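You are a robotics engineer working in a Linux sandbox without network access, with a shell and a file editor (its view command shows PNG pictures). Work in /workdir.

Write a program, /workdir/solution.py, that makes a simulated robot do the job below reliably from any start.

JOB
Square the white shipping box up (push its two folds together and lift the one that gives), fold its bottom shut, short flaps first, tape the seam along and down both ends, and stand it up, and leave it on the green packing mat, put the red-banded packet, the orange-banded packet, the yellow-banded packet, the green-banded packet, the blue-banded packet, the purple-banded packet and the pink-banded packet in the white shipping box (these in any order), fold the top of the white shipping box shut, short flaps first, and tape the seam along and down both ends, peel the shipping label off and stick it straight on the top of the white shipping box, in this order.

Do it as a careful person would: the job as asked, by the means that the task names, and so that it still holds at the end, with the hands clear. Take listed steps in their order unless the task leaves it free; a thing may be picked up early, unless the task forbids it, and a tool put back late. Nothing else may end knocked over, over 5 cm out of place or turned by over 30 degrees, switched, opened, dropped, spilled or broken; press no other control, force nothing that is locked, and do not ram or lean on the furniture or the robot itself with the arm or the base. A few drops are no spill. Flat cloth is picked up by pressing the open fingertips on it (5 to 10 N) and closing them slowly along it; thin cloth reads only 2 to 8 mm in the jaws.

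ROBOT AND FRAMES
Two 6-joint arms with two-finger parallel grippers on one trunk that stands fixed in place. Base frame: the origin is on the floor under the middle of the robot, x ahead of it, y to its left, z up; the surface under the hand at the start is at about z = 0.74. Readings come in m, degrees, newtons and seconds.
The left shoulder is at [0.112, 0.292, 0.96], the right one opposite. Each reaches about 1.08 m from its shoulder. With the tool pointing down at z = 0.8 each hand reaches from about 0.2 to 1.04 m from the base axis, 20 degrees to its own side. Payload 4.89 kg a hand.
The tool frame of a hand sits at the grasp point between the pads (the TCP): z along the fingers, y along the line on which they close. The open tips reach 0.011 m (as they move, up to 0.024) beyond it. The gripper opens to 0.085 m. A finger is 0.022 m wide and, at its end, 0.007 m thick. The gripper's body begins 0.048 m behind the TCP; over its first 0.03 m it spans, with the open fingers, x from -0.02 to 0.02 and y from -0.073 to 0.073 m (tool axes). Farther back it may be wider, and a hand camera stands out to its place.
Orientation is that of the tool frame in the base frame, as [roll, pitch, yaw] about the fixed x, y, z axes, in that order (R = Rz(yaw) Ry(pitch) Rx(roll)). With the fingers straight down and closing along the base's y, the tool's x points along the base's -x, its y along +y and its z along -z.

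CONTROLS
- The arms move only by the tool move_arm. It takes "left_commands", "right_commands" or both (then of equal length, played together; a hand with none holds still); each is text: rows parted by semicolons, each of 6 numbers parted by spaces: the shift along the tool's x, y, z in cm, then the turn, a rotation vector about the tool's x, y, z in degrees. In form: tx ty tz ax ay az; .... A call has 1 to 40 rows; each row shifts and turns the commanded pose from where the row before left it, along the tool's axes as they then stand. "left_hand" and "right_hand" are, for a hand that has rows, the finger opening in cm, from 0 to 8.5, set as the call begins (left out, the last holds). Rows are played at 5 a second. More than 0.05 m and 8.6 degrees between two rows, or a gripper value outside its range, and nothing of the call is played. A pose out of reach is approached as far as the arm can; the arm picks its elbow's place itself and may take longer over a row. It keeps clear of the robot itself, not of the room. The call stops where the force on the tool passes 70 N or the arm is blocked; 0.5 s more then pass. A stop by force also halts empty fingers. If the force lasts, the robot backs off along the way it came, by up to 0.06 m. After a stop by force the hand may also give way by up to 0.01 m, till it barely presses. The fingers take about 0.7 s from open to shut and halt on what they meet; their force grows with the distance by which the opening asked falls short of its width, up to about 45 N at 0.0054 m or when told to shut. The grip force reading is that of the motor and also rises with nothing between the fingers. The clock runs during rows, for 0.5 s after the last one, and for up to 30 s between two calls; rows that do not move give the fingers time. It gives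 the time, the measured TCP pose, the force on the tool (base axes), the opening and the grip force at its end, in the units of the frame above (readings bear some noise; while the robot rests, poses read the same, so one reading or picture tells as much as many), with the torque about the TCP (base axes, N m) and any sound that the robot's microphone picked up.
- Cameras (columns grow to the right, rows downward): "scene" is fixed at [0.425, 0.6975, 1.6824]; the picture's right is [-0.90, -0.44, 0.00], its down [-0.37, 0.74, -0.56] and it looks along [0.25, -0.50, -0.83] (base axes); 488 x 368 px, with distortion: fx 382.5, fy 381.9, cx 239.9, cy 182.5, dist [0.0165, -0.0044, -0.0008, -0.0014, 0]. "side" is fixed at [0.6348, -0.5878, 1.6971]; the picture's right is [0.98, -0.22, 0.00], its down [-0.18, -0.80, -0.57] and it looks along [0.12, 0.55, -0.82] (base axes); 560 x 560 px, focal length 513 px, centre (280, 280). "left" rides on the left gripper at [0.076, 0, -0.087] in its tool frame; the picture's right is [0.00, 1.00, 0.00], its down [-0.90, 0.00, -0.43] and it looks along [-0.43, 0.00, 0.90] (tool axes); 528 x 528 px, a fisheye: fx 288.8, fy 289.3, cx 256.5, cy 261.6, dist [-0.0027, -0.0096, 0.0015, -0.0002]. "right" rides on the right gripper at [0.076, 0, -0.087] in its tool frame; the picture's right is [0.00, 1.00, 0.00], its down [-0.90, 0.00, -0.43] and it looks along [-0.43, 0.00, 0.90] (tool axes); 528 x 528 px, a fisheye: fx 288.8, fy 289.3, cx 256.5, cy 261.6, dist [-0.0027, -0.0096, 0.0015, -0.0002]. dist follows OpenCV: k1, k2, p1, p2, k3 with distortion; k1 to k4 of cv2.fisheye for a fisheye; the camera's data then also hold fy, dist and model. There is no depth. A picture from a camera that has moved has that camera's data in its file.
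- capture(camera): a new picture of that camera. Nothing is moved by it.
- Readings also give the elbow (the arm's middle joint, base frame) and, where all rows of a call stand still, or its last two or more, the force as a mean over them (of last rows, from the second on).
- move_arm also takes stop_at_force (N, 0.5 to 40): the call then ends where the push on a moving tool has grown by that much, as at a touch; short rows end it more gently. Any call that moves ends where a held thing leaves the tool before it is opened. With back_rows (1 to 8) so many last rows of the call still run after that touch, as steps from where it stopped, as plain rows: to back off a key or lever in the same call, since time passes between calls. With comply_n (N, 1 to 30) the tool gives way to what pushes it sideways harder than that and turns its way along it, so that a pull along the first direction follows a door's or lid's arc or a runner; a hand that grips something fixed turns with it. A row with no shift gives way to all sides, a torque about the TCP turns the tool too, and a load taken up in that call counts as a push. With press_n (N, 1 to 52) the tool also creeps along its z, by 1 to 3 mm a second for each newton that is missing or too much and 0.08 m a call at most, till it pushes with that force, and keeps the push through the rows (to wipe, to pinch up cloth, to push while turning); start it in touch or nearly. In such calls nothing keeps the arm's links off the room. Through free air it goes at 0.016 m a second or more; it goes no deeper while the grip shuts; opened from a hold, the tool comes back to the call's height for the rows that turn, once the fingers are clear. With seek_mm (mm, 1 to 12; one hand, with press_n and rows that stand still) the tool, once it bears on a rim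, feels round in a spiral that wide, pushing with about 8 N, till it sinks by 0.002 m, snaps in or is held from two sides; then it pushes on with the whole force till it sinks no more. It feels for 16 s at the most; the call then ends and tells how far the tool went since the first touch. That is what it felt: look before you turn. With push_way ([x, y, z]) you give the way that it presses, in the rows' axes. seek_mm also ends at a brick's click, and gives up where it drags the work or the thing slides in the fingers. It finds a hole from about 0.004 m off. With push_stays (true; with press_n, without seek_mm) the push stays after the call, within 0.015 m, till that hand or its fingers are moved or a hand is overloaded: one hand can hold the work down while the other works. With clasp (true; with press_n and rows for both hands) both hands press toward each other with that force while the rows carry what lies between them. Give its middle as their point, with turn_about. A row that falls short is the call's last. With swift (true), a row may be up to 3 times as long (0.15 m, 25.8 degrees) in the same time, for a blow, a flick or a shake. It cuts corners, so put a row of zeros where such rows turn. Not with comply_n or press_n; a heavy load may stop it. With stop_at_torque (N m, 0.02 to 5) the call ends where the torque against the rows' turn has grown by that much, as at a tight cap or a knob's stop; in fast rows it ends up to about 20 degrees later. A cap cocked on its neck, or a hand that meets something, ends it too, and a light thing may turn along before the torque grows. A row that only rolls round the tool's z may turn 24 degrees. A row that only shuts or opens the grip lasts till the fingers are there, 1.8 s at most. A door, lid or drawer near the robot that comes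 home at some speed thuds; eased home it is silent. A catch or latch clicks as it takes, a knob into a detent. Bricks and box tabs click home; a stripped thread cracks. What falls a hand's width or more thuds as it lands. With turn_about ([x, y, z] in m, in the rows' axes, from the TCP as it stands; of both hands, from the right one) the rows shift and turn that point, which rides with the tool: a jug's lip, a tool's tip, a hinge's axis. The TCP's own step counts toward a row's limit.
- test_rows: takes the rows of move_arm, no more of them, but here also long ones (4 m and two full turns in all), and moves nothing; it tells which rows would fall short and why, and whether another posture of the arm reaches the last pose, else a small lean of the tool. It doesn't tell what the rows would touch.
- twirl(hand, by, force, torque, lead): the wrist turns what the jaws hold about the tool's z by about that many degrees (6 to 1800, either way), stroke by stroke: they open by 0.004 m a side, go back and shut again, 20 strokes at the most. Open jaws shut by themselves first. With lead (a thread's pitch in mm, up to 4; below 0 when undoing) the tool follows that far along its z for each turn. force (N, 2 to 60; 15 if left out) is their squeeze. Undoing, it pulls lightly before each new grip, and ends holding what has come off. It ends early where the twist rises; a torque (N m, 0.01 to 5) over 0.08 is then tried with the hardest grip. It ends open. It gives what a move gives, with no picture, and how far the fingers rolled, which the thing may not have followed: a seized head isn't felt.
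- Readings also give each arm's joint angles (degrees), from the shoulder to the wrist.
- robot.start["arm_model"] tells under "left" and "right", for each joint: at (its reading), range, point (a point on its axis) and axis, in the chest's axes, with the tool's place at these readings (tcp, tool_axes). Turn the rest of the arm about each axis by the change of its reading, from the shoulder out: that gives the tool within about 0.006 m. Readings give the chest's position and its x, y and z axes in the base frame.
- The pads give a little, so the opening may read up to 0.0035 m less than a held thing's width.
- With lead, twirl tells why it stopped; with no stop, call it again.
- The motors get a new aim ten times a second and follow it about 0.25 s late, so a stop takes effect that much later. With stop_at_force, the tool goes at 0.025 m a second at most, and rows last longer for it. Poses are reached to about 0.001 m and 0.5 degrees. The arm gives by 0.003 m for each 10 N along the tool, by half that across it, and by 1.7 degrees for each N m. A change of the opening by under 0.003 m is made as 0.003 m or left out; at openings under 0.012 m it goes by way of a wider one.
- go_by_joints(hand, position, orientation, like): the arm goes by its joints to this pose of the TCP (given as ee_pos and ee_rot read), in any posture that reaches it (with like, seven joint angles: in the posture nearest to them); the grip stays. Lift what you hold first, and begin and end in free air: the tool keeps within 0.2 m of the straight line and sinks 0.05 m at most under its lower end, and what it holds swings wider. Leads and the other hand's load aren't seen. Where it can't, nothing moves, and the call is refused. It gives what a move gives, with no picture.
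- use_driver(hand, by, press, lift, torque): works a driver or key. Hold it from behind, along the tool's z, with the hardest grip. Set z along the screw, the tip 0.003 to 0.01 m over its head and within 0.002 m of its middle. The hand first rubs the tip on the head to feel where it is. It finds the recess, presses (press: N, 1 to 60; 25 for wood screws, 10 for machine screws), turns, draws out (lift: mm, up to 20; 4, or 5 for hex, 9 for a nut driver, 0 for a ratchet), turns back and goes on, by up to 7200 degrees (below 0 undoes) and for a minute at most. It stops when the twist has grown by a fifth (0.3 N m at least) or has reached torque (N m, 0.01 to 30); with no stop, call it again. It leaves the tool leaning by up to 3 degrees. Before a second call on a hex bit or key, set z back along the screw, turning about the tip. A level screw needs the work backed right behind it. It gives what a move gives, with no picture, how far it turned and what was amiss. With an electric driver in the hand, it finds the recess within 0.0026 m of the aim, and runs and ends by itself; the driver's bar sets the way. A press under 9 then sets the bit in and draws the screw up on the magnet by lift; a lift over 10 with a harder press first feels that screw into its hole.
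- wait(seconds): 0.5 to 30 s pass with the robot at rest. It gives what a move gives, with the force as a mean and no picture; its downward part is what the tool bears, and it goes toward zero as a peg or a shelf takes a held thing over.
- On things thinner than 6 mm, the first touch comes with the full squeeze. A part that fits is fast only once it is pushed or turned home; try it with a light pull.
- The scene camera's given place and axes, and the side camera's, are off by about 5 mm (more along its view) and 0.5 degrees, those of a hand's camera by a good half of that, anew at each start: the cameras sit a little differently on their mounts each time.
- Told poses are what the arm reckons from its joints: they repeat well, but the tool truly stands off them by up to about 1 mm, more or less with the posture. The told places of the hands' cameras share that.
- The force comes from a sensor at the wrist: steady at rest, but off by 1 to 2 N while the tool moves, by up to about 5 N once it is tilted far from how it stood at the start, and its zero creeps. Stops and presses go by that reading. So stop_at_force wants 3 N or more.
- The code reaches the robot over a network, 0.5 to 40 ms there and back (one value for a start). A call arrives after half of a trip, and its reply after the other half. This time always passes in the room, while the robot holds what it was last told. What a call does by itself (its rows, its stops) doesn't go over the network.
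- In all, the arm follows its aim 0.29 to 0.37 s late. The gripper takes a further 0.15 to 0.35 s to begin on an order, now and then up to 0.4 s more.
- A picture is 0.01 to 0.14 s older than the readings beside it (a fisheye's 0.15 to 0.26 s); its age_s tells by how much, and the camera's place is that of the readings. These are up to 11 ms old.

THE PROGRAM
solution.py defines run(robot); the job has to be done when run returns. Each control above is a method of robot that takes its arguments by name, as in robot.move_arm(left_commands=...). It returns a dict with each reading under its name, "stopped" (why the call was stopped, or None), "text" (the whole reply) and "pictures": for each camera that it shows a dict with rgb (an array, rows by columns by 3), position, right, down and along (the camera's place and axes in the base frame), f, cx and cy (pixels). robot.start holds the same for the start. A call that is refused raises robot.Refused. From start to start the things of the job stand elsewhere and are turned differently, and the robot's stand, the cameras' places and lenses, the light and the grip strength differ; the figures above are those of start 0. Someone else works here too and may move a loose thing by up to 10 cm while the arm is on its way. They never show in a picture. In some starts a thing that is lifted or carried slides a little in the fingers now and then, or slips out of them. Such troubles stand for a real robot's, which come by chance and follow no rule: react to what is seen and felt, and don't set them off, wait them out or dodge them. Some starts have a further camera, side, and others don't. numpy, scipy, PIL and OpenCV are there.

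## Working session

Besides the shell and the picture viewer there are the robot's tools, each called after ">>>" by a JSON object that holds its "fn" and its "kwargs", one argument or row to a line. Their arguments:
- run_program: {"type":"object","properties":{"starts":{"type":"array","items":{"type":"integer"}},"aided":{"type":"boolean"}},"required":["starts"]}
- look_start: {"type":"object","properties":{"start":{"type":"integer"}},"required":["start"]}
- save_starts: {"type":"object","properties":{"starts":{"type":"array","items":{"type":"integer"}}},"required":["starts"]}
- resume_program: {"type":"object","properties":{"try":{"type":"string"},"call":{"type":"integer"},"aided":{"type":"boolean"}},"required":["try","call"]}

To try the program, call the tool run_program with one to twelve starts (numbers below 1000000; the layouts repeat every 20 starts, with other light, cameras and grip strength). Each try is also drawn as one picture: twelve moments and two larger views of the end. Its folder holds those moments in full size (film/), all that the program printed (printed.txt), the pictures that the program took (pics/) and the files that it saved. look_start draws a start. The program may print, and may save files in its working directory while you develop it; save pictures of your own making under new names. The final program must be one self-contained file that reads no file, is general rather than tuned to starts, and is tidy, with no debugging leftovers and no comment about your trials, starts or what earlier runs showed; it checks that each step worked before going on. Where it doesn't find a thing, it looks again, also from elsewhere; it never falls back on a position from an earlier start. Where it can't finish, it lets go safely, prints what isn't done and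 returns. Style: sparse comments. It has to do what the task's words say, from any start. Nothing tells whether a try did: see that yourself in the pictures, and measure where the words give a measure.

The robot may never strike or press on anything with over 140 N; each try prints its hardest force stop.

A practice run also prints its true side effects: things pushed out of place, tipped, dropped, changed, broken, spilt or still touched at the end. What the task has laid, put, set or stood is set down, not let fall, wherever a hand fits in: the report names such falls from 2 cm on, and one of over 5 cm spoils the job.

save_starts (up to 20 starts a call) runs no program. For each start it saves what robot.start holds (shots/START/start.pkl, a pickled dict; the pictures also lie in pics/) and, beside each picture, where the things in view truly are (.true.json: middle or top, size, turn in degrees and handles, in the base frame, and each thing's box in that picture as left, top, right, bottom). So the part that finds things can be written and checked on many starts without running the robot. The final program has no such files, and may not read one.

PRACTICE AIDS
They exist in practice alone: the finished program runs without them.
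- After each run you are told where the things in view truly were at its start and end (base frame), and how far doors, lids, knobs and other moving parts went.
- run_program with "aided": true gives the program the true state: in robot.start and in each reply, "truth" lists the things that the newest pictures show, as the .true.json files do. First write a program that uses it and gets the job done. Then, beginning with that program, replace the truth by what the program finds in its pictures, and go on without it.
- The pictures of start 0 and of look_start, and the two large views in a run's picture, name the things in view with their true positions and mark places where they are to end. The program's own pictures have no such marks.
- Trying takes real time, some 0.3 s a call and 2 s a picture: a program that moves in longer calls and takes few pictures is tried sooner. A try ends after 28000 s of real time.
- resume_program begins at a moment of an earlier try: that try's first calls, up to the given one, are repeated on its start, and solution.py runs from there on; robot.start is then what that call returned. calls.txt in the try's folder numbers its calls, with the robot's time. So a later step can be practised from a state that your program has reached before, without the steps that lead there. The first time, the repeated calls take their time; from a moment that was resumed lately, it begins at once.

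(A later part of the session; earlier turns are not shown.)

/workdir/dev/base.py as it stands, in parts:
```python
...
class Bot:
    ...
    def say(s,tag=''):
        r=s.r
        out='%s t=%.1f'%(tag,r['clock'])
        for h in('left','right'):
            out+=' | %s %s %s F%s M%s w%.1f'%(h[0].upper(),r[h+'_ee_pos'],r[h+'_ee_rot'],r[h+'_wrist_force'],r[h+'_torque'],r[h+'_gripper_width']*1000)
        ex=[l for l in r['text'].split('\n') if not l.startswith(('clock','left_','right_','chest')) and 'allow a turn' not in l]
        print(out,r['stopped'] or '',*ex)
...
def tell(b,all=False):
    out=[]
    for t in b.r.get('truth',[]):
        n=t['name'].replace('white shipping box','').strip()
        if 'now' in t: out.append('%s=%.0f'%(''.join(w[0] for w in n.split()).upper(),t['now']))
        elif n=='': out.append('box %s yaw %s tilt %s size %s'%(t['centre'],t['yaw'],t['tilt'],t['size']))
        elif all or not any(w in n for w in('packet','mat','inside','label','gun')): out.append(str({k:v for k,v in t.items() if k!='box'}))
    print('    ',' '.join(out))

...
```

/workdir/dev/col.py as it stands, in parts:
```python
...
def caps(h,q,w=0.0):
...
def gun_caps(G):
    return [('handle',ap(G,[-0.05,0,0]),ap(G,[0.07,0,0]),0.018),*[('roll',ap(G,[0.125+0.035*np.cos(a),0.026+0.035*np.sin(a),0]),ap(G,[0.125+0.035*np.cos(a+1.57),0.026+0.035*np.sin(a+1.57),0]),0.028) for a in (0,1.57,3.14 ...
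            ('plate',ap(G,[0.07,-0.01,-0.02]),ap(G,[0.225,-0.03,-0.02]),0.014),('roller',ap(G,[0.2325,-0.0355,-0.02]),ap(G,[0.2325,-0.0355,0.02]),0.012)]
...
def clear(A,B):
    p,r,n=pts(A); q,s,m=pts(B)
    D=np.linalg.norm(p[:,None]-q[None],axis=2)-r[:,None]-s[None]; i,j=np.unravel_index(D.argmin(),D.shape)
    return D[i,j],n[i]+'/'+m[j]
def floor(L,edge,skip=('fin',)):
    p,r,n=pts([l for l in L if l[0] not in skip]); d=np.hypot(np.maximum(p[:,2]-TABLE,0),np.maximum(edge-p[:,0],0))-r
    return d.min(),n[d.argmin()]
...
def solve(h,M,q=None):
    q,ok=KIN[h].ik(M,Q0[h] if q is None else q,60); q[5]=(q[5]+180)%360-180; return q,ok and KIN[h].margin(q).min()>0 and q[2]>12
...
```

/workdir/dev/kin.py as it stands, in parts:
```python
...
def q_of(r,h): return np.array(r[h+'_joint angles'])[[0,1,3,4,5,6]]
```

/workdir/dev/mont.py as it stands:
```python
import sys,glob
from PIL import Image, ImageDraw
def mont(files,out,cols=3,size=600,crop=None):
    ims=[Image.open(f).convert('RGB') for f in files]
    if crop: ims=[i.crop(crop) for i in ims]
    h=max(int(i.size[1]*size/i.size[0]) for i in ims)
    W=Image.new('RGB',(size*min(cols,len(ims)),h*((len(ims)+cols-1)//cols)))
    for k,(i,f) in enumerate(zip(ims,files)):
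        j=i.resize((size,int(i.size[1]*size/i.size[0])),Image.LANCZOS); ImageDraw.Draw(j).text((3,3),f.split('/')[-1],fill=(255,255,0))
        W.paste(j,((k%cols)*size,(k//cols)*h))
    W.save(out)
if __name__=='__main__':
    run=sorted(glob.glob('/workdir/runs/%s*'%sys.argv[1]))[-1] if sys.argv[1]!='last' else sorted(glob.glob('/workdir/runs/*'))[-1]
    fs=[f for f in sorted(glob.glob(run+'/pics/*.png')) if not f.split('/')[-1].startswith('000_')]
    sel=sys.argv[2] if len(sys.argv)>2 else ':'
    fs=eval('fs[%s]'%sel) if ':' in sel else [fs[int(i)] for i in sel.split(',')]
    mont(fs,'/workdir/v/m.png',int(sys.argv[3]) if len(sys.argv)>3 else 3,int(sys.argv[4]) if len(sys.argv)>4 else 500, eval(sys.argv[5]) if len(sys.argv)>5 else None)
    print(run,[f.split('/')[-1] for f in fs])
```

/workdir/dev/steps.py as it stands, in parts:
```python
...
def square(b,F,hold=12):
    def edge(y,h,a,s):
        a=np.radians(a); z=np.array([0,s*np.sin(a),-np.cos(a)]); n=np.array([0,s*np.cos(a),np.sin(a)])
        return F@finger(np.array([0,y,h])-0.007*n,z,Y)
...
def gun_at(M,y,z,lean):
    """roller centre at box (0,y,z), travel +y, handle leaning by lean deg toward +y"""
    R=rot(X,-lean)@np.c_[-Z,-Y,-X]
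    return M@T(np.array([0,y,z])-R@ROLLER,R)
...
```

View /workdir/v/a.png

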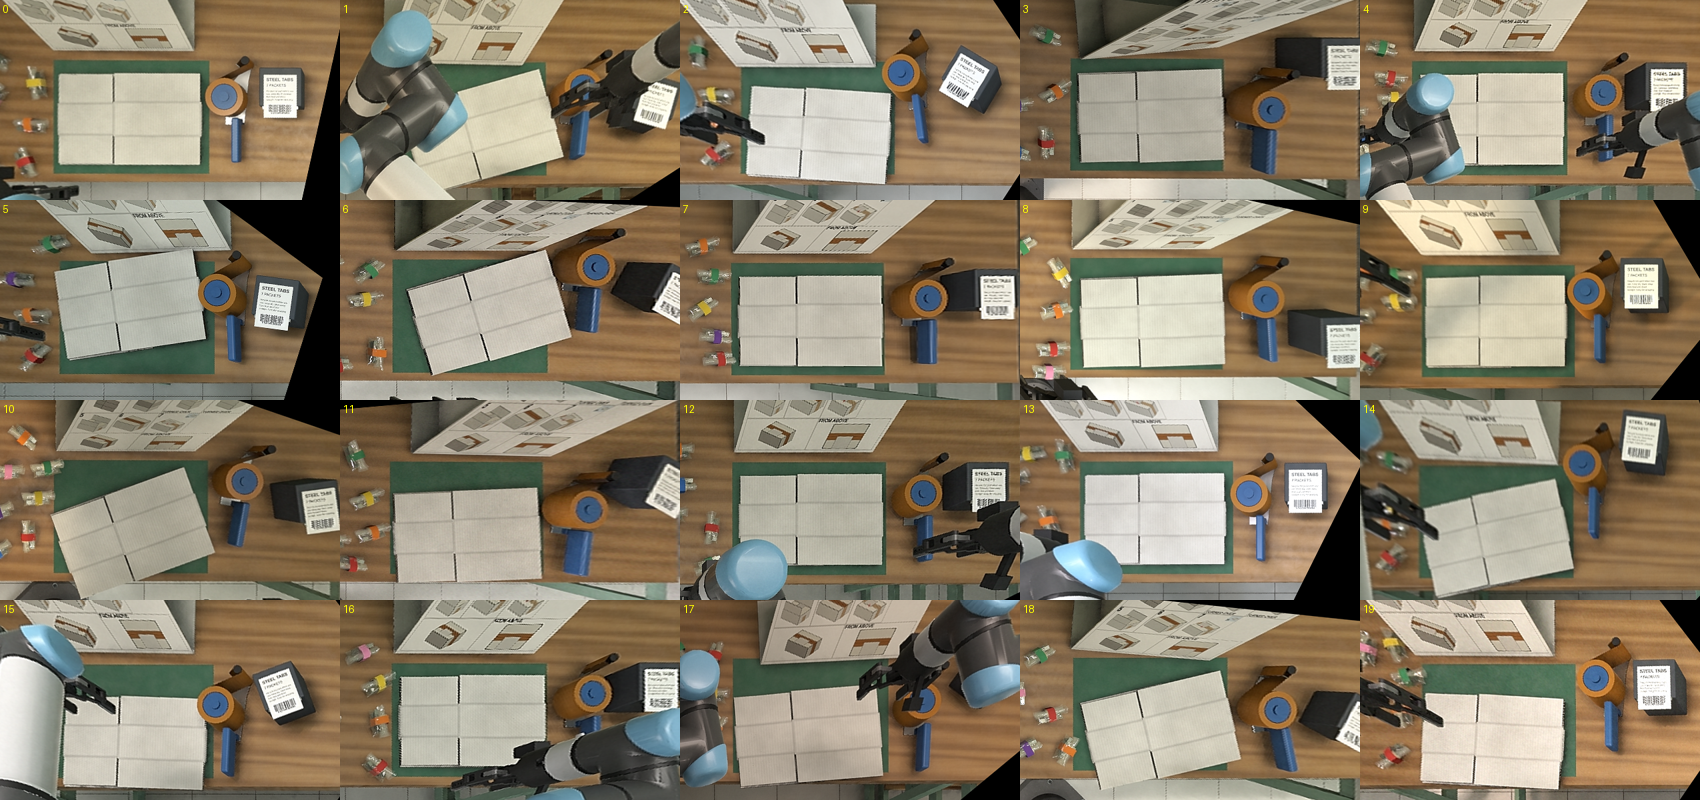

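```bash
cd /workdir; mkdir -p src; cat > src/a_geometry.py <<'E'
import re

import cv2
import numpy as np
from scipy.optimize import least_squares
from scipy.spatial.transform import Rotation

X, Y, Z = np.eye(3)
SIDE = {'left': 1, 'right': -1}
TABLE = 0.74

# The box, from the middle of its walls: half length, half width, half height, height of the shut face.
HALF_L, HALF_W, HALF_H, LID = 0.1335, 0.0885, 0.0505, 0.0525
FLAP = 0.086
OPEN_END = HALF_H + FLAP
FLAT_HALF = 0.217
TAPING_YAW = 45

# The tape gun as it lies: origin in its handle, x toward its head, z up.
ROLLER, ROLLER_RADIUS = np.array([0.2325, -0.0355, 0]), 0.012
ROLL, ROLL_RADIUS = np.array([0.125, 0.026, 0.024]), 0.055
GUN_HEIGHT = 0.029


class Trouble(Exception):
    """A step has failed."""


# ---------------------------------------------------------------- geometry

def sin(deg):
    return np.sin(np.radians(deg))


def cos(deg):
    return np.cos(np.radians(deg))


def wrap(deg, period=360):
    return (deg + period / 2) % period - period / 2


def unit(v):
    v = np.asarray(v, float)
    return v / np.linalg.norm(v, axis=-1, keepdims=True)


def rot(axis, deg):
    return cv2.Rodrigues(unit(axis) * np.radians(deg))[0]


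def frame(p=(0, 0, 0), R=np.eye(3)):
    M = np.eye(4)
    M[:3, :3], M[:3, 3] = R, p
    return M


def planar(x, y, z, yaw):
    return frame([x, y, z], rot(Z, yaw))


def yaw_of(M):
    return np.degrees(np.arctan2(M[1, 0], M[0, 0]))


def inv(M):
    return frame(-M[:3, :3].T @ M[:3, 3], M[:3, :3].T)


def apply(M, points):
    return np.asarray(points, float) @ M[:3, :3].T + M[:3, 3]


def shifted(M, by):
    return frame(by) @ M


def turn_between(A, B):
    return Rotation.from_matrix(A[:3, :3].T @ B[:3, :3]).as_rotvec(degrees=True)


def gap(A, B):
    return np.linalg.norm(A[:3, 3] - B[:3, 3]), np.linalg.norm(turn_between(A, B))


def tool(p, z, x):
    z = unit(z)
    y = unit(np.cross(z, x))
    return frame(p, np.c_[np.cross(y, z), y, z])


def fingertips(p, z, x, opening=0.0):
    """Tool pose that puts the middle of the fingertips at p."""
    return tool(np.asarray(p, float) - (0.024 - 0.013 * (opening / 0.085) ** 2.2) * unit(z), z, x)


def touching(p, normal, z, x, out=0.0):
    """Tool pose whose shut fingertips touch a surface at p with their leading edge."""
    R = tool(p, z, x)[:3, :3]
    return fingertips(p + normal * (out + np.abs(normal @ R) @ [0.011, 0.007, 0]), z, x)


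def wrist(hand, p, z):
    """The arm's stretch (1 when straight) and its wrist's axes for a tool at p along z."""
    c = p - 0.242 * z - [0.06, 0.42 * SIDE[hand], 0.96]
    heading = np.arctan2(c[1], c[0]) + SIDE[hand] * np.arcsin(min(1, 0.126 / np.hypot(c[0], c[1])))
    across = np.array([-np.sin(heading), np.cos(heading), 0])
    bend = unit(np.cross(z, across))
    joint = c - 0.1 * bend + 0.126 * SIDE[hand] * across
    return np.linalg.norm(joint) / 0.817, bend, across


def roll_of(hand, P):
    """The last joint's angle at tool pose P."""
    z, x = P[:3, 2], P[:3, 0]
    zero = -wrist(hand, P[:3, 3], z)[1]
    return np.degrees(np.arctan2(np.cross(zero, x) @ z, zero @ x))


def in_reach(hand, P):
    stretch, _, across = wrist(hand, P[:3, 3], P[:3, 2])
    return 0.25 < stretch < 0.985 and abs(roll_of(hand, P)) < 173 and abs(across @ P[:3, 2]) < 0.95


def blend(hand, A, B, s):
    """A pose between A and B; wide turns go the way that the last joint can."""
    p = A[:3, 3] + s * (B[:3, 3] - A[:3, 3])
    turn = turn_between(A, B)
    if np.linalg.norm(turn) < 30:
        return frame(p, A[:3, :3] @ cv2.Rodrigues(np.radians(turn) * s)[0])
    z = unit(A[:3, 2] + s * (B[:3, 2] - A[:3, 2]))
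    roll = roll_of(hand, A) + s * (roll_of(hand, B) - roll_of(hand, A))
    return tool(p, z, rot(z, roll) @ -wrist(hand, p, z)[1])


E
cat > src/b_arms.py <<'E'
# ---------------------------------------------------------------- arms

class Arms:
    def __init__(self, robot):
        self.robot = robot
        self.reply = robot.start
        self.aim = {hand: self.pose(hand) for hand in SIDE}
        self.sounds = []

    def pose(self, hand):
        R = Rotation.from_euler('xyz', self.reply[hand + '_ee_rot'], degrees=True).as_matrix()
        return frame(self.reply[hand + '_ee_pos'], R)

    def force(self, hand):
        return np.array(self.reply[hand + '_wrist_force'])

    def opening(self, hand):
        return self.reply[hand + '_gripper_width']

    def take(self, reply):
        self.reply = reply
        for line in re.findall(r'heard: (.*)', reply['text']):
            self.sounds += re.findall(r'\w+', line)

    def wait(self, seconds):
        self.take(self.robot.wait(seconds=seconds))

    def rows(self, ways, step, turn):
        last = {hand: self.aim[hand] for hand in ways}
        rows = []
        for i in range(max(map(len, ways.values()))):
            goal = {hand: way[min(i, len(way) - 1)] for hand, way in ways.items()}
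            count = 1
            while True:
                part = [{hand: blend(hand, last[hand], goal[hand], k / count) for hand in ways}
                        for k in range(count + 1)]
                excess = max(np.max(np.divide(gap(a[hand], b[hand]), (step, turn)))
                             for a, b in zip(part, part[1:]) for hand in ways)
                if excess <= 1.001:
                    break
                count = max(count + 1, int(np.ceil(count * excess - 0.001)))
            rows += part[1:]
            last = goal
        return rows

    def text(self, hand, rows):
        poses = [self.aim[hand]] + [row[hand] for row in rows]
        return ';'.join(' '.join('%.4f' % v for v in (*(inv(a) @ b)[:3, 3] * 100, *turn_between(a, b)))
                        for a, b in zip(poses, poses[1:]))

    def move(self, ways, step=0.04, turn=7.5, grip=None, still=0, touch=None, carrying=False):
        """Play the hands together through their waypoints. True if a touch of that many newtons ended it."""
        ways = {hand: [way] if isinstance(way, np.ndarray) else list(way) for hand, way in ways.items()}
        rows = self.rows(ways, step, turn)
        rows += rows[-1:] * still
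        while rows:
            part = rows[:40]
            call = {hand + '_commands': self.text(hand, part) for hand in ways}
            call.update({hand + '_hand': 100 * grip for hand in ways if grip is not None})
            if touch:
                call['stop_at_force'] = touch
            self.take(self.robot.move_arm(**call))
            stopped = self.reply['stopped']
            short = 'out of reach' in self.reply['text']
            for hand in ways:
                self.aim[hand] = self.pose(hand) if stopped or short else part[-1][hand]
            if stopped and 'held thing' in stopped:
                if carrying:
                    raise Trouble('the load slipped out of the fingers')
                row = int(re.search(r'row (\d+)', stopped).group(1))
                rows = self.rows({hand: [r[hand] for r in rows[row - 1:]] for hand in ways}, step, turn)
            elif stopped and touch:
                return True
            elif stopped:
                raise Trouble(stopped)
            elif short and any(gap(self.aim[hand], part[-1][hand])[0] > 0.004 for hand in ways):
                raise Trouble('a pose is out of reach')
            else:
                rows = rows[40:]
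        return False

    def go(self, hand, way, **options):
        return self.move({hand: way}, **options)

    def shift(self, hands, by, **options):
        return self.move({hand: shifted(self.aim[hand], by) for hand in hands}, **options)

    def grip(self, hand, opening):
        self.go(hand, self.aim[hand], grip=opening, still=5)

    def press(self, hand, way, force, give, idle, reach):
        """Advance along way until the push against it has grown from idle to force; give is in m per newton."""
        gone = 0.0
        for _ in range(12):
            missing = force - (idle - self.force(hand)) @ unit(way)
            if abs(missing) < max(0.9, 0.1 * force):
                break
            stride = np.clip(missing * give, -0.006, 0.006)
            if gone + stride > reach:
                raise Trouble('the %s hand met nothing to press on' % hand)
            gone += stride
            self.shift([hand], unit(way) * stride, still=3)
        return gone

    @staticmethod
    def rest_pose(hand):
        return tool([0.48, 0.42 * SIDE[hand], 1.1], -Z, -X)

    def rest(self, hands=SIDE, grip=None):
        self.move({hand: self.rest_pose(hand) for hand in hands}, grip=grip)


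E
cat > src/e_box.py <<'E'
# ---------------------------------------------------------------- handling the box

def drag_flat(arms, flat, goal):
    """Slide the flat box over the mat under two fingertips."""
    def spot(hand, height):
        side = SIDE[hand]
        return fingertips([-0.015, side * 0.13, height], [0.15, -side * 0.25, -1], -X)

    arms.move({hand: [flat @ spot(hand, 0.12), flat @ spot(hand, 0.03)] for hand in SIDE}, grip=0, still=3)
    idle = {hand: arms.force(hand) for hand in SIDE}
    arms.move({hand: flat @ spot(hand, 0.007) for hand in SIDE}, step=0.008, still=3)
    for hand in SIDE:
        arms.press(hand, -Z, 9, 0.0003, idle[hand], 0.012)
    held = {hand: inv(flat) @ arms.aim[hand] for hand in SIDE}
    path = [blend('left', flat, goal, s) for s in np.linspace(0, 1, 7)[1:]]
    arms.move({hand: [M @ held[hand] for M in path] for hand in SIDE}, step=0.012)
    arms.shift(SIDE, 0.1 * Z, step=0.02)


def square_up(arms, flat, hold):
    """Push the folds together, lift the right one and bend it past square, so that it springs back to square."""
    def fold(hand, y, height, lean):
        inward = -SIDE[hand]
        z, face = np.array([0, inward * sin(lean), -cos(lean)]), np.array([0, inward * cos(lean), sin(lean)])
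        return flat @ fingertips(np.array([0, y, height]) - 0.007 * face, z, -X)

    def left(angle, push):
        lean = np.interp(angle, [15, 50, 90], [10, 20, 35])
        return fold('left', 0.215 - push, 0.0035 + 0.014 * max(0, sin(lean) - 0.17), lean)

    def right(angle, push, inset):
        arm = 0.17 - inset
        return fold('right', -0.045 - arm * cos(angle) + push, 0.004 + arm * sin(angle), 10)

    arms.move({'left': fold('left', 0.227, 0.11, 10), 'right': fold('right', -0.227, 0.11, 10)}, grip=0)
    arms.move({'left': fold('left', 0.225, 0.0035, 10), 'right': fold('right', -0.225, 0.010, 10)}, step=0.02)
    arms.move({'left': left(2, 0.014), 'right': right(2, 0.014, 0)}, step=0.005)
    arc = [(6, .014, 0), (12, .012, 0), (20, .008, 0), (30, .005, 0), (40, .004, 0), (50, .003, .002),
           (60, .002, .004), (70, .001, .006), (80, .001, .008), (88, 0, .009)]
    arms.move({'left': [left(*step[:2]) for step in arc], 'right': [right(*step) for step in arc]}, step=0.015)
    arms.go('left', [shifted(arms.aim['left'], flat[:3, :3] @ [0, 0.06, 0.06]), fold('left', 0.365, 0.2, 10)])
    arms.go('right', [right(angle, 0, 0.011) for angle in (100, 110, 120, 128, 134)], step=0.012)
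    arms.wait(hold)
    arms.shift(['right'], 0.08 * Z, step=0.006)
    arms.shift(['right'], [0, -0.1, 0.08])


def carry(arms, box, goal, section=None):
    """Clasp the box by its ends and set it down at goal; with its section (near, far, low, high) also roll
    it over, away from the robot."""
    lean = 55 if section else 42
    ahead = unit(X - Z)

    def clasp(hand, out):
        inward = -SIDE[hand] * Y
        z, face = cos(lean) * ahead + sin(lean) * inward, cos(lean) * inward - sin(lean) * ahead
        return fingertips(-inward * (HALF_L + out) - 0.02 * ahead - 0.011 * face, z, -face, 0.05)

    arms.move({hand: [shifted(box @ clasp(hand, 0.045), 0.13 * Z), box @ clasp(hand, 0.025)] for hand in SIDE},
              grip=0.05, still=2)
    idle = {hand: arms.force(hand) for hand in SIDE}
    arms.move({hand: box @ clasp(hand, -0.005) for hand in SIDE}, step=0.008, still=3)
    squeeze = np.mean([SIDE[hand] * (arms.force(hand) - idle[hand]) @ box[:3, 1] for hand in SIDE])
    if squeeze < 6:
        arms.move({hand: box @ clasp(hand, 0.04) for hand in SIDE})
        arms.shift(SIDE, 0.15 * Z)
        raise Trouble('the hands did not find the ends of the box')

    path = []
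    for s in np.linspace(0, 1, 16):
        p, pitch = box[:3, 3] + s * (goal[:3, 3] - box[:3, 3]), 90 * s if section else 0
        if section:
            p[2] = TABLE - section[2] * cos(pitch) + section[1] * sin(pitch)
        path.append(frame(p + 0.008 * Z, rot(Z, yaw_of(box) + s * (yaw_of(goal) - yaw_of(box))) @ rot(Y, pitch)))
    arms.move({hand: [M @ clasp(hand, -0.005) for M in path] for hand in SIDE}, step=0.02, turn=6.1, still=2)
    arms.shift(SIDE, -0.014 * Z, step=0.002, touch=3)
    arms.move({hand: shifted(arms.aim[hand], SIDE[hand] * 0.04 * goal[:3, 1]) for hand in SIDE}, step=0.01)
    arms.move({hand: shifted(arms.aim[hand], SIDE[hand] * 0.02 * goal[:3, 1] + 0.17 * Z) for hand in SIDE})


def fold_short_flaps(arms, box, bend):
    """Both at once, so that their pushes cancel; bent far in and held, they stay about level."""
    def at(hand, angle, out=0.002):
        outward = SIDE[hand] * Y
        along, normal = cos(angle) * Z - sin(angle) * outward, cos(angle) * outward + sin(angle) * Z
        lean = np.interp(angle, [0, 90, 130, 165], [35, 30, 22, 9])
        point = 0.1317 * outward + 0.047 * Z + 0.068 * along
        return box @ touching(point, normal, -sin(lean) * outward - cos(lean) * Z, outward, out)

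    arms.move({hand: [shifted(at(hand, 0, 0.04), 0.05 * Z), at(hand, 0, 0.012)] for hand in SIDE}, grip=0)
    blocked = arms.move({hand: [at(hand, a) for a in np.linspace(0, bend, 16)] for hand in SIDE},
                        step=0.006, touch=22)
    arms.wait(12)
    arms.move({hand: [at(hand, a, 0.004) for a in (125, 100, 75, 50)] for hand in SIDE}, step=0.015)
    arms.move({hand: shifted(arms.aim[hand], SIDE[hand] * 0.06 * box[:3, 1] + 0.09 * Z) for hand in SIDE})
    return not blocked


def fold_long_flaps(arms, box):
    """True once they are creased; False if they catch on short flaps that stand too high."""
    def at(hand, angle, out=0.002):
        outward, own_side = SIDE[hand] * box[:3, 0], SIDE[hand] * Y
        along, normal = cos(angle) * Z - sin(angle) * outward, cos(angle) * outward + sin(angle) * Z
        point = box[:3, 3] + 0.0867 * outward + 0.051 * Z + 0.066 * along
        return touching(point, normal, -sin(38) * own_side - cos(38) * Z, outward, out)

    arms.move({hand: [shifted(at(hand, 0, 0.04), 0.06 * Z), at(hand, 0, 0.014)] for hand in SIDE}, grip=0)
    caught = arms.move({hand: [at(hand, a) for a in np.linspace(0, 50, 6)] for hand in SIDE}, step=0.005, touch=18)
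    if caught:
        arms.move({hand: at(hand, 0, 0.03) for hand in SIDE}, step=0.01)
    else:
        arms.move({hand: [at(hand, a) for a in np.linspace(60, 92, 4)] for hand in SIDE}, step=0.008)
        arms.wait(8)
        arms.move({hand: [at(hand, a, 0.004) for a in (75, 60, 45, 30)] for hand in SIDE}, step=0.012)
    arms.move({hand: shifted(arms.aim[hand], [0, SIDE[hand] * 0.08, 0.08]) for hand in SIDE})
    return not caught


E
cat > src/f_tape.py <<'E'
# ---------------------------------------------------------------- taping

GUN_GRASP = tool([0.035, 0, 0], [sin(18), 0, -cos(18)], X)


def gun_grasp(gun):
    """The grasp on the lying gun, turned by the few degrees that keep the last joint off its stop."""
    for turn in (0, 2, -2, 4, -4, 6, -6, 8, -8, 10, -10):
        pose = gun @ frame(GUN_GRASP[:3, 3], rot(Z, turn) @ GUN_GRASP[:3, :3])
        if all(in_reach('right', shifted(pose, up * Z)) for up in (0, 0.06, 0.12)):
            return pose
    raise Trouble('the tape gun is out of reach')


def gun_carry_pose(grasp):
    p = np.array([min(grasp[0, 3], 0.68), grasp[1, 3], 1.1])
    z = unit([1, 0, -1])
    return tool(p, z, rot(z, 0.9 * roll_of('right', grasp)) @ -wrist('right', p, z)[1])


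def take_gun(arms, gun):
    grasp = gun_grasp(gun)
    arms.go('right', [gun_carry_pose(grasp), shifted(grasp, 0.12 * Z)], grip=0.055)
    arms.go('right', shifted(grasp, 0.05 * Z))
    if arms.go('right', grasp, step=0.005, touch=15):
        arms.shift(['right'], 0.1 * Z)
        raise Trouble('the fingers landed on the tape gun')
    arms.grip('right', 0)
    if not 0.016 < arms.opening('right') < 0.027:
        arms.grip('right', 0.055)
        arms.shift(['right'], 0.1 * Z)
        raise Trouble('the fingers missed the handle of the tape gun')
    arms.go('right', [shifted(grasp, 0.12 * Z), gun_carry_pose(grasp)], step=0.025, carrying=True)
    return grasp


def put_gun_back(arms, grasp):
    arms.go('right', [gun_carry_pose(grasp), shifted(grasp, 0.12 * Z), shifted(grasp, 0.03 * Z)],
            step=0.03, still=2, carrying=True)
    arms.go('right', shifted(grasp, -0.003 * Z), step=0.003, touch=7)
    arms.grip('right', 0.055)
    arms.go('right', [shifted(grasp, 0.12 * Z), gun_carry_pose(grasp)])


def hold_down(arms, over, onto, grip, force):
    arms.go('left', over, grip=grip, still=3)
    idle = arms.force('left')
    arms.go('left', onto, step=0.008, still=3)
    arms.press('left', -Z, force, 0.0004, idle, 0.02)


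def tape_seam(arms, box, held):
    """One strip, up the right end, along the seam and down the left end; held is the tool's pose on the gun."""
    def gun(y, z, lean):
        R = rot(X, -lean) @ np.c_[-Z, -Y, -X]
        return box @ frame(np.array([0, y, z]) - R @ ROLLER, R) @ held

    def across(y, height):
        return box @ fingertips([0, y, height + 0.0055], [0, -sin(30), -cos(30)], Y, 0.085)

    def beside(height):
        z = box[:3, :3] @ unit([-0.75, -0.6, -1])
        return touching(apply(box, [0.071, 0.085, height]), Z, z, np.cross(z, Z) * -1)

    def roll(into, ends, give, pieces):
        """Press the roller on, then keep the push while it rolls."""
        into, idle = box[:3, :3] @ into, arms.force('right')
        arms.shift(['right'], 0.006 * into, step=0.003, still=3, carrying=True)
        arms.press('right', into, 8, give, idle, 0.03)
        for piece in ends:
            arms.shift(['right'], box[:3, :3] @ piece, step=0.006, still=3, carrying=True)
            arms.press('right', into, 8, give, idle, 0.012)
            trace('rolled', arms.force('right') - idle)

    wall, top = HALF_L + ROLLER_RADIUS, LID + ROLLER_RADIUS
    arms.go('right', [gun(-wall - 0.04, 0.07, -30), gun(-wall - 0.02, 0, -40)], step=0.03, carrying=True)
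    hold_down(arms, [across(0.1, 0.17), across(0.1, 0.11)], across(0.1, LID - 0.006), 0.085, 26)
    arms.go('right', gun(-wall - 0.003, 0, -40), step=0.008, still=3, carrying=True)
    roll(Y, [0.025 * Z, 0.025 * Z], 0.001, 0)
    arms.go('right', [gun(-wall - 0.002, 0.047, -40), gun(-wall - 0.002, 0.058, -30), gun(-wall + 0.002, top, -10),
                      gun(-HALF_L, top + 0.003, 15), gun(-0.117, top + 0.003, 35)], step=0.006, turn=5, still=3,
            carrying=True)
    roll(-Z, [0.05 * Y], 0.0005, 0)
    arms.go('left', [across(0.1, LID + 0.01), across(0.12, 0.1)], step=0.01)
    hold_down(arms, [beside(0.13), beside(0.07)], beside(LID - 0.003), 0, 24)
    idle = None
    return gun, roll, wall, top
E
echo ok
```

```text
ok
```

```bash
cd /workdir; python3 - <<'E'
s=open('src/f_tape.py').read()
i=s.index("    def beside(height):")
s=s[:i]+'''    def beside(height):
        z = box[:3, :3] @ unit([-0.75, -0.6, -1])
        return touching(apply(box, [0.071, 0.085, height]), Z, z, X)

    def land(into, give):
        into, idle = box[:3, :3] @ into, arms.force('right')
        arms.shift(['right'], 0.005 * into, step=0.003, still=3, carrying=True)
        arms.press('right', into, ROLLER_PUSH, give, idle, 0.03)
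        return into, ROLLER_PUSH, give, idle

    def roll(push, *strokes):
        for stroke in strokes:
            arms.shift(['right'], box[:3, :3] @ stroke, step=0.006, still=3, carrying=True)
            trace('rolled', (arms.force('right') - push[3]) @ box[:3, :3], apply(inv(box) @ arms.aim['right'] @ inv(held), ROLLER), arms.sounds.count('rip'))
            arms.press('right', *push, 0.012)

    def steer(*poses):
        arms.go('right', [gun(*pose) for pose in poses], step=0.008, turn=5, still=3, carrying=True)

    wall, top = HALF_L + ROLLER_RADIUS, LID + ROLLER_RADIUS
    arms.go('right', [gun(-wall - 0.04, 0.08, -25), gun(-wall - 0.02, 0.002, -40)], step=0.03, carrying=True)
    hold_down(arms, [across(0.1, 0.19), across(0.1, 0.12)], across(0.1, LID - 0.006), 0.085, 26)
    steer((-wall - 0.004, 0.002, -40))
    roll(land(Y, 0.001), 0.024 * Z, 0.024 * Z)
    steer((-wall - 0.003, 0.048, -40), (-wall - 0.003, 0.058, -30), (-wall + 0.001, top + 0.001, -10),
          (-HALF_L, top + 0.004, 15), (-0.117, top + 0.004, 35))
    push = land(-Z, 0.0005)
    roll(push, 0.025 * Y, 0.028 * Y)
    arms.go('left', [across(0.1, LID + 0.01), across(0.12, 0.11)], step=0.012)
    hold_down(arms, [beside(0.12), beside(0.07)], beside(LID - 0.003), 0, 24)
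    roll(push, 0.05 * Y, 0.05 * Y, 0.05 * Y, 0.04 * Y)
    steer((0.124, top + 0.004, 35), (HALF_L + 0.004, top + 0.004, 45), (wall + 0.003, top - 0.003, 55),
          (wall + 0.004, 0.048, 60))
    roll(land(-Y, 0.001), -0.023 * Z, -0.023 * Z)
    steer((wall + 0.004, 0.001, 60), (wall + 0.012, 0.001, 42))
    arms.go('right', [gun(wall + 0.04, 0.04, 42), gun(wall + 0.02, 0.13, 45), gun(0.05, 0.14, 30),
                      gun(-0.12, 0.14, 0)], step=0.03, carrying=True)
    arms.go('left', [beside(LID + 0.01), shifted(beside(0.13), 0.08 * Y)], step=0.015)


'''
s=s.replace("GUN_GRASP = tool","ROLLER_PUSH = 8\nGUN_GRASP = tool")
open('src/f_tape.py','w').write(s)
E
cat > dev/job.py <<'E'
import glob
import numpy as np
np.set_printoptions(precision=4,suppress=True,linewidth=200)
def trace(*a): print(*[np.round(v,4) if isinstance(v,(np.ndarray,float)) else v for v in a])
for _f in sorted(glob.glob('/workdir/src/*.py')): exec(compile(open(_f).read(),_f,'exec'))
def things(arms): return {t['name'].replace('white shipping ',''):t for t in arms.reply.get('truth',[])}
def tell(arms,tag=''):
    th=things(arms)
    o=' '.join('%s=%.0f'%(''.join(w[0] for w in n.split()[1:]).upper()+('k' if 'back' in n else ''),t['now']) for n,t in sorted(th.items()) if 'now' in t and abs(t['now'])>0.6)
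    for k in('box','box inside'):
        if k in th: o+=' %s %s %s'%(k,th[k].get('centre',th[k].get('top')),th[k]['yaw'])
    print('%s t=%.0f'%(tag,arms.reply['clock']),o)
def snap(arms,c='side'): arms.robot.capture(camera=c)
E
cat > /tmp/s2.py <<'E'
import sys; sys.path.insert(0,'/workdir/dev')
import col as C
from job import *
for h in SIDE:
    q=C.q_of(C.S0,h); P=C.KIN[h].fk(q+[5,3,-20,30,-25,40]); print(h,q+[5,3,-20,30,-25,40],roll_of(h,P),wrist(h,P[:3,3],P[:3,2])[0], np.sqrt(.425**2+.392**2+2*.425*.392*cos(q[2]-20))/.817)
path=[(-0.166,0,-40),(-0.146,0.05,-40),(-0.135,0.064,0),(-0.06,0.064,35),(0,0.064,35),(0.06,0.064,35),(0.13,0.064,35),(0.146,0.05,60),(0.146,0,60),(0.158,0,42),(0.186,0.04,42),(0.166,0.13,45),(0.11,0.135,37),(0.05,0.14,30),(-0.04,0.14,15),(-0.12,0.14,0)]
for mx,yc in ((0.698,0.06),(0.698,-0.06),(0.848,0.01),(0.848,-0.06)):
  for zc in (0.877,0.793):
    box=planar(mx-0.06,yc,zc,45); q=np.array([0,36,117,220,80,20.]); R=[];oks='';fl=1
    for y,z,l in path:
        G=C.gun_at(box,y,z,l); P=G@GUN_GRASP; q,ok=C.solve('right',P,q); oks+='.' if ok and in_reach('right',P) else 'X'
        R.append(C.caps('right',q,0.022)+C.gun_caps(G)); fl=min(fl,C.floor(R[-1][:9],mx-0.19)[0])
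    out=[]
    for a in (0,45,180,225):
        z=box[:3,:3]@unit([-0.75,-0.6,-1]); P=touching(apply(box,[0.071,0.085,0.052]),Z,z,rot(Z,a)@X)
        ql,ok=C.solve('left',P,np.array([0,30,70,110,50,-roll_of('left',P)])); Lc=C.caps('left',ql)
        cl=[C.clear(Lc[:9],r) for r in R[3:]]; i=np.argmin([c[0] for c in cl])
        out.append('%d:%s J7 %.0f %.3f %s@%d'%(a,ok,ql[5],*cl[i],i+3))
    print(mx,yc,zc,oks,'%.2f'%fl,*out,sep=' | ')
E
python3 /tmp/s2.py
```

```text
left [-17.3 -10.8 102.2 138.4  65.   17.8] -18.70401467271593 0.6307071533107345 0.6287493399126804
right [ 33.   23.6  57.  127.7  65.   68. ] 68.54305891232444 0.8807127185487146 0.87902842694783
0.698 | 0.06 | 0.877 | ................ | 0.19 | 0:True J7 167 0.035 kn/plate@5 | 45:True J7 -156 0.046 cam2/plate@12 | 180:True J7 -13 0.031 cam/plate@11 | 225:True J7 24 0.021 cam/plate@12
0.698 | 0.06 | 0.793 | ................ | 0.11 | 0:True J7 167 0.035 kn/plate@5 | 45:True J7 -156 0.046 cam2/plate@12 | 180:True J7 -13 0.031 cam/plate@11 | 225:True J7 24 0.021 cam/plate@12
0.698 | -0.06 | 0.877 | ................ | 0.20 | 0:False J7 -177 0.035 kn/plate@5 | 45:True J7 -140 0.046 cam2/plate@12 | 180:True J7 3 0.031 cam/plate@11 | 225:True J7 40 0.021 cam/plate@12
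0.698 | -0.06 | 0.793 | ................ | 0.12 | 0:False J7 -177 0.035 kn/plate@5 | 45:True J7 -140 0.046 cam2/plate@12 | 180:True J7 3 0.031 cam/plate@11 | 225:True J7 40 0.021 cam/plate@12
0.848 | 0.01 | 0.877 | ................ | 0.19 | 0:True J7 174 0.035 kn/plate@5 | 45:True J7 -149 0.046 cam2/plate@12 | 180:True J7 -6 0.031 cam/plate@11 | 225:True J7 31 0.021 cam/plate@12
0.848 | 0.01 | 0.793 | ................ | 0.11 | 0:True J7 174 0.035 kn/plate@5 | 45:True J7 -149 0.046 cam2/plate@12 | 180:True J7 -6 0.031 cam/plate@11 | 225:True J7 31 0.021 cam/plate@12
0.848 | -0.06 | 0.877 | ................ | 0.20 | 0:False J7 -179 0.035 kn/plate@5 | 45:True J7 -141 0.046 cam2/plate@12 | 180:True J7 1 0.031 cam/plate@11 | 225:True J7 39 0.021 cam/plate@12
0.848 | -0.06 | 0.793 | ................ | 0.11 | 0:False J7 -179 0.035 kn/plate@5 | 45:True J7 -141 0.046 cam2/plate@12 | 180:True J7 1 0.031 cam/plate@11 | 225:True J7 39 0.021 cam/plate@12
```

```bash
cd /workdir; python3 - <<'E'
s=open('src/f_tape.py').read()
s=s.replace("height]), Z, z, X)","height]), Z, z, -X)")
s=s.replace("def gun(y, z, lean):","def gun(y, z, lean, x=0.0):").replace("np.array([0, y, z]) - R","np.array([x, y, z]) - R")
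s=s.replace("""[gun(wall + 0.04, 0.04, 42), gun(wall + 0.02, 0.13, 45), gun(0.05, 0.14, 30),
                      gun(-0.12, 0.14, 0)]""","""[gun(wall + 0.04, 0.04, 42), gun(wall + 0.02, 0.13, 45, -0.02),
                      gun(0.05, 0.14, 30, -0.04), gun(-0.14, 0.14, 0, -0.02)]""")
open('src/f_tape.py','w').write(s)
E
cat > solution.py <<'E'
import sys; sys.path.insert(0,'/workdir/dev')
from job import *
def run(robot):
    arms=Arms(robot); mx,my=0.748,0.05
    flat=planar(0.74,0.05,TABLE,0); goal=planar(mx-0.06,my,TABLE,0)
    arms.rest()
    drag_flat(arms,flat,goal); tell(arms,'drag')
    square_up(arms,goal,12); tell(arms,'square')
    lying=planar(goal[0,3],my+0.093,TABLE+HALF_W,0)
    yc=0.01
    up=planar(mx-0.07,yc,TABLE+OPEN_END,0)
    carry(arms,lying,up,(-OPEN_END,OPEN_END,-HALF_W,HALF_W)); tell(arms,'tumble')
    print(fold_short_flaps(arms,up,150)); tell(arms,'short')
    box=planar(mx-0.06,yc,TABLE+OPEN_END,45)
    carry(arms,up,box); tell(arms,'swing')
    print(fold_long_flaps(arms,box)); tell(arms,'long')
    arms.rest(); snap(arms)
    grasp=take_gun(arms,planar(0.67,-0.277,TABLE+GUN_HEIGHT,0)); print(arms.reply['right_joint angles'],things(arms).get('blue tape gun'))
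    tape_seam(arms,box,GUN_GRASP); tell(arms,'taped'); print(set(arms.sounds))
    put_gun_back(arms,grasp); print(things(arms).get('blue tape gun'))
    arms.rest(); snap(arms); snap(arms,'scene')
E
```

```text
(no output)
```

>>> {"fn": "run_program", "kwargs": {
  "starts": [0],
  "aided": true
}}

```text
start 0: the program ran to its end; ended at 292 s after 106 calls; force stops 0; side effects: none; picture: runs/026_start0/film.png
truly, at the start (base frame, m): white shipping box middle [0.74, 0.135, 0.742], turned -90.0 degrees; green packing mat top [0.748, 0.05, 0.74], turned 90.0 degrees; red-banded packet middle [0.609, 0.363, 0.75], turned -157.0 degrees; white shipping box inside top [0.695, 0.135, 0.828], turned -90.0 degrees; orange-banded packet middle [0.72, 0.345, 0.75], turned -92.0 degrees; yellow-banded packet middle [0.846, 0.328, 0.75], turned 8.0 degrees; green-banded packet middle [0.919, 0.456, 0.75], turned 60.0 degrees; blue-banded packet middle [0.605, 0.477, 0.75], turned -121.0 degrees; purple-banded packet middle [0.745, 0.571, 0.75], turned -177.0 degrees; pink-banded packet middle [0.802, 0.459, 0.75], turned -40.0 degrees; shipping label middle [0.798, -0.415, 0.815], turned -90.0 degrees; white shipping box back bottom flap middle [0.646, -0.035, 0.752], turned to 0.0 degrees (shut 90.0, open 0.0); white shipping box right bottom flap middle [0.65, -0.08, 0.745], turned to -0.0 degrees (shut 90.0, open 0.0); white shipping box front bottom flap middle [0.646, 0.135, 0.742], turned to 0.0 degrees (shut 90.0, open 0.0); white shipping box back wall middle [0.74, -0.035, 0.752], turned to 178.0 degrees (shut 90.0, open 0.0); white shipping box right wall middle [0.74, -0.08, 0.745], turned to 2.0 degrees (shut 90.0, open 0.0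)
truly, at the end (base frame, m): white shipping box middle [0.627, -0.059, 0.876], turned -41.0 degrees; green packing mat top [0.748, 0.05, 0.74], turned 90.0 degrees; red-banded packet middle [0.609, 0.363, 0.75], turned -157.0 degrees; white shipping box inside top [0.684, 0.006, 0.921], turned -41.0 degrees; orange-banded packet middle [0.72, 0.345, 0.75], turned -92.0 degrees; yellow-banded packet middle [0.846, 0.328, 0.75], turned 8.0 degrees; green-banded packet middle [0.919, 0.456, 0.75], turned 60.0 degrees; blue-banded packet middle [0.605, 0.477, 0.75], turned -121.0 degrees; purple-banded packet middle [0.745, 0.571, 0.75], turned -177.0 degrees; pink-banded packet middle [0.802, 0.459, 0.75], turned -40.0 degrees; shipping label middle [0.798, -0.415, 0.815], turned -90.0 degrees; white shipping box left wall middle [0.586, 0.092, 0.876], turned to 89.0 degrees (shut 90.0, open 0.0); white shipping box left bottom flap middle [0.618, 0.063, 0.921], turned to 93.0 degrees (shut 90.0, open 0.0)
truly, parts that move: white shipping box back bottom flap turns from 90 (shut) to 0 (open) degrees: 0 at the start, 0 to 90.4 on the way, 90.3 at the end; white shipping box right bottom flap turns from 90 (shut) to 0 (open) degrees: -0 at the start, -0 to 144.8 on the way, 88.6 at the end; white shipping box front bottom flap turns from 90 (shut) to 0 (open) degrees: 0 at the start, 0 to 90.4 on the way, 90.3 at the end; white shipping box back wall turns from 90 (shut) to 0 (open) degrees: 178 at the start, 47 to 178 on the way, 91 at the end; white shipping box right wall turns from 90 (shut) to 0 (open) degrees: 2 at the start, 2 to 133 on the way, 88.3 at the end; white shipping box left wall turns from 90 (shut) to 0 (open) degrees: 2 at the start, 2 to 90.2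 on the way, 89 at the end; white shipping box left bottom flap turns from 90 (shut) to 0 (open) degrees: 0 at the start, 0 to 152.9 on the way, 93 at the end; white shipping box left top flap turns from 90 (shut) to 0 (open) degrees: 0 at the start, 0 to 0 on the way, 0 at the end
drag t=19 BWk=178 LW=2 RW=2 box [0.691, 0.135, 0.742] -90.0 box inside [0.647, 0.135, 0.828] -90.0
square t=51 BWk=91 LW=89 RW=89 box [0.691, 0.142, 0.742] -90.0 box inside [0.646, 0.142, 0.828] -90.0
tumble t=68 LW=89 RW=89 box [0.593, 0.012, 0.876] -90.0 box inside [0.679, 0.012, 0.921] -90.0
True
short t=95 LBF=93 RBF=88 RW=89 box [0.593, 0.007, 0.876] -90.0 box inside [0.68, 0.006, 0.921] -90.0
swing t=110 LBF=93 LW=90 RBF=88 RW=90 box [0.628, -0.051, 0.876] -45.0 box inside [0.689, 0.01, 0.921] -45.0
True
long t=133 BBFk=50 BWk=92 FBF=50 LBF=93 RBF=89 box [0.626, -0.058, 0.876] -41.0 box inside [0.683, 0.007, 0.921] -41.0
[1.0, 4.6, 0.0, 113.2, 162.6, 90.4, -155.6] {'name': 'blue tape gun', 'centre': [0.733, -0.282, 1.128], 'size': [0.307, 0.125, 0.058], 'yaw': -25.0, 'tilt': 29, 'foot_top_z': [1.024, 1.232], 'handles': [[0.65, -0.263, 1.086]]}
rolled [ 0.7071 -6.364  -1.    ] [ 0.    -0.137  0.026] 1
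rolled [-0.3536 -6.4347 -0.7   ] [-0.     -0.1354  0.05  ] 2
rolled [-0.1414 -0.4243  6.9   ] [ 0.     -0.092   0.0588] 4
rolled [ 0.9899 -0.4243  8.    ] [ 0.     -0.064   0.0577] 5
rolled [-0.0707 -0.495   6.9   ] [ 0.     -0.014   0.0577] 6
rolled [-0.6364 -1.3435 10.    ] [0.     0.036  0.0566] 8
rolled [ 0.4243 -0.8485 10.8   ] [-0.      0.086   0.0576] 9
rolled [-0.0707 -0.495  10.5   ] [-0.      0.126   0.0595] 10
rolled [-0.      7.4953  0.8   ] [0.     0.1394 0.025 ] 12
rolled [-0.1414  9.4752  0.8   ] [0.     0.1394 0.002 ] 13
taped t=271 BBFk=90 BWk=91 LBF=93 LW=89 box [0.627, -0.059, 0.876] -41.0 box inside [0.684, 0.006, 0.921] -41.0
{'snap', 'rip'}
None
```

View /workdir/runs/026_start0/film.png

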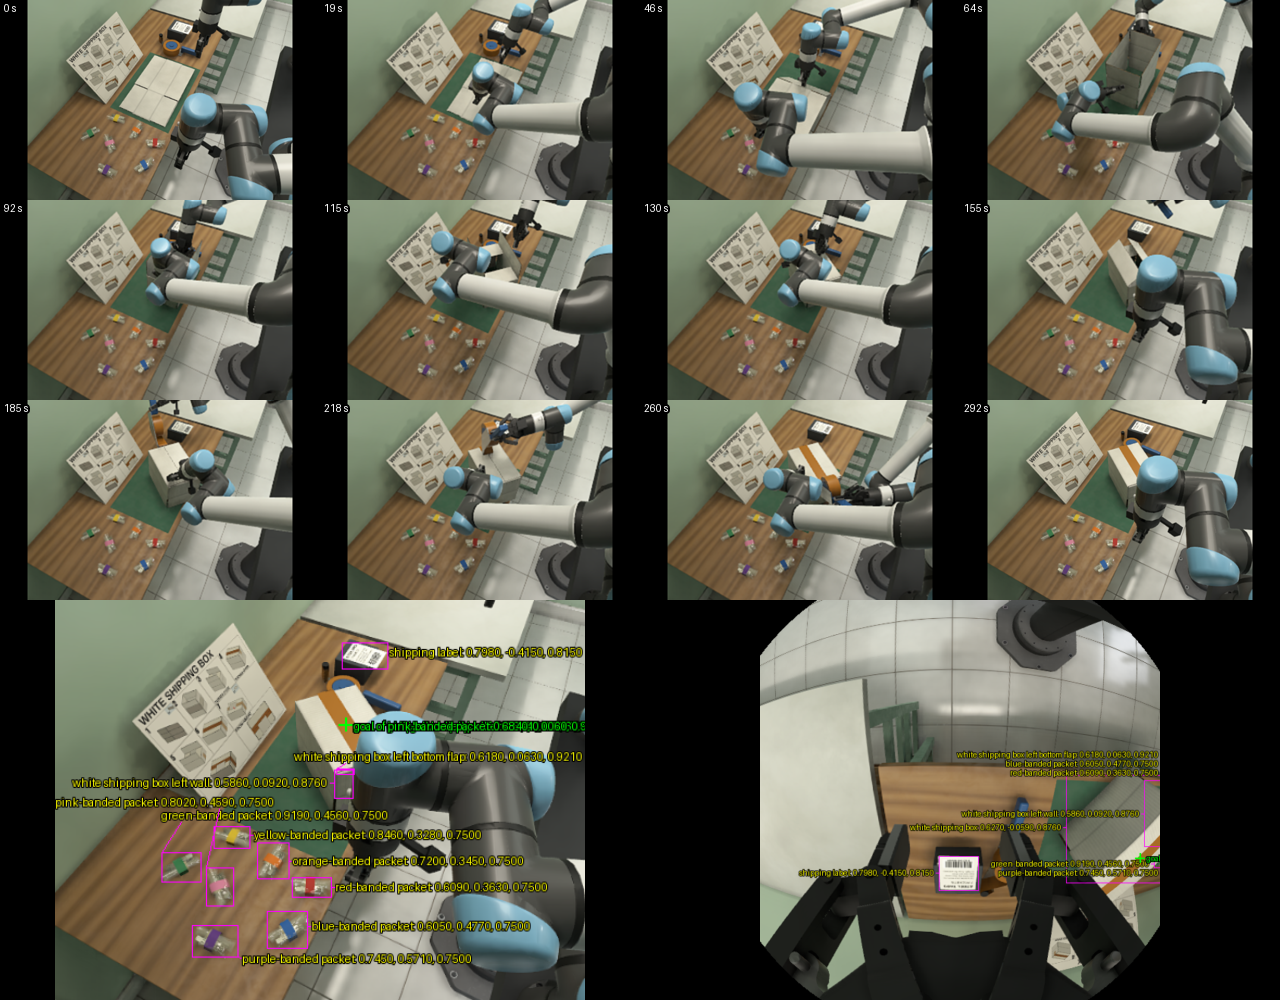

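```bash
cd /workdir; python3 dev/mont.py last -2: 2 700
```

```text
/workdir/runs/026_start0 ['135_side.png', '136_scene.png']
```

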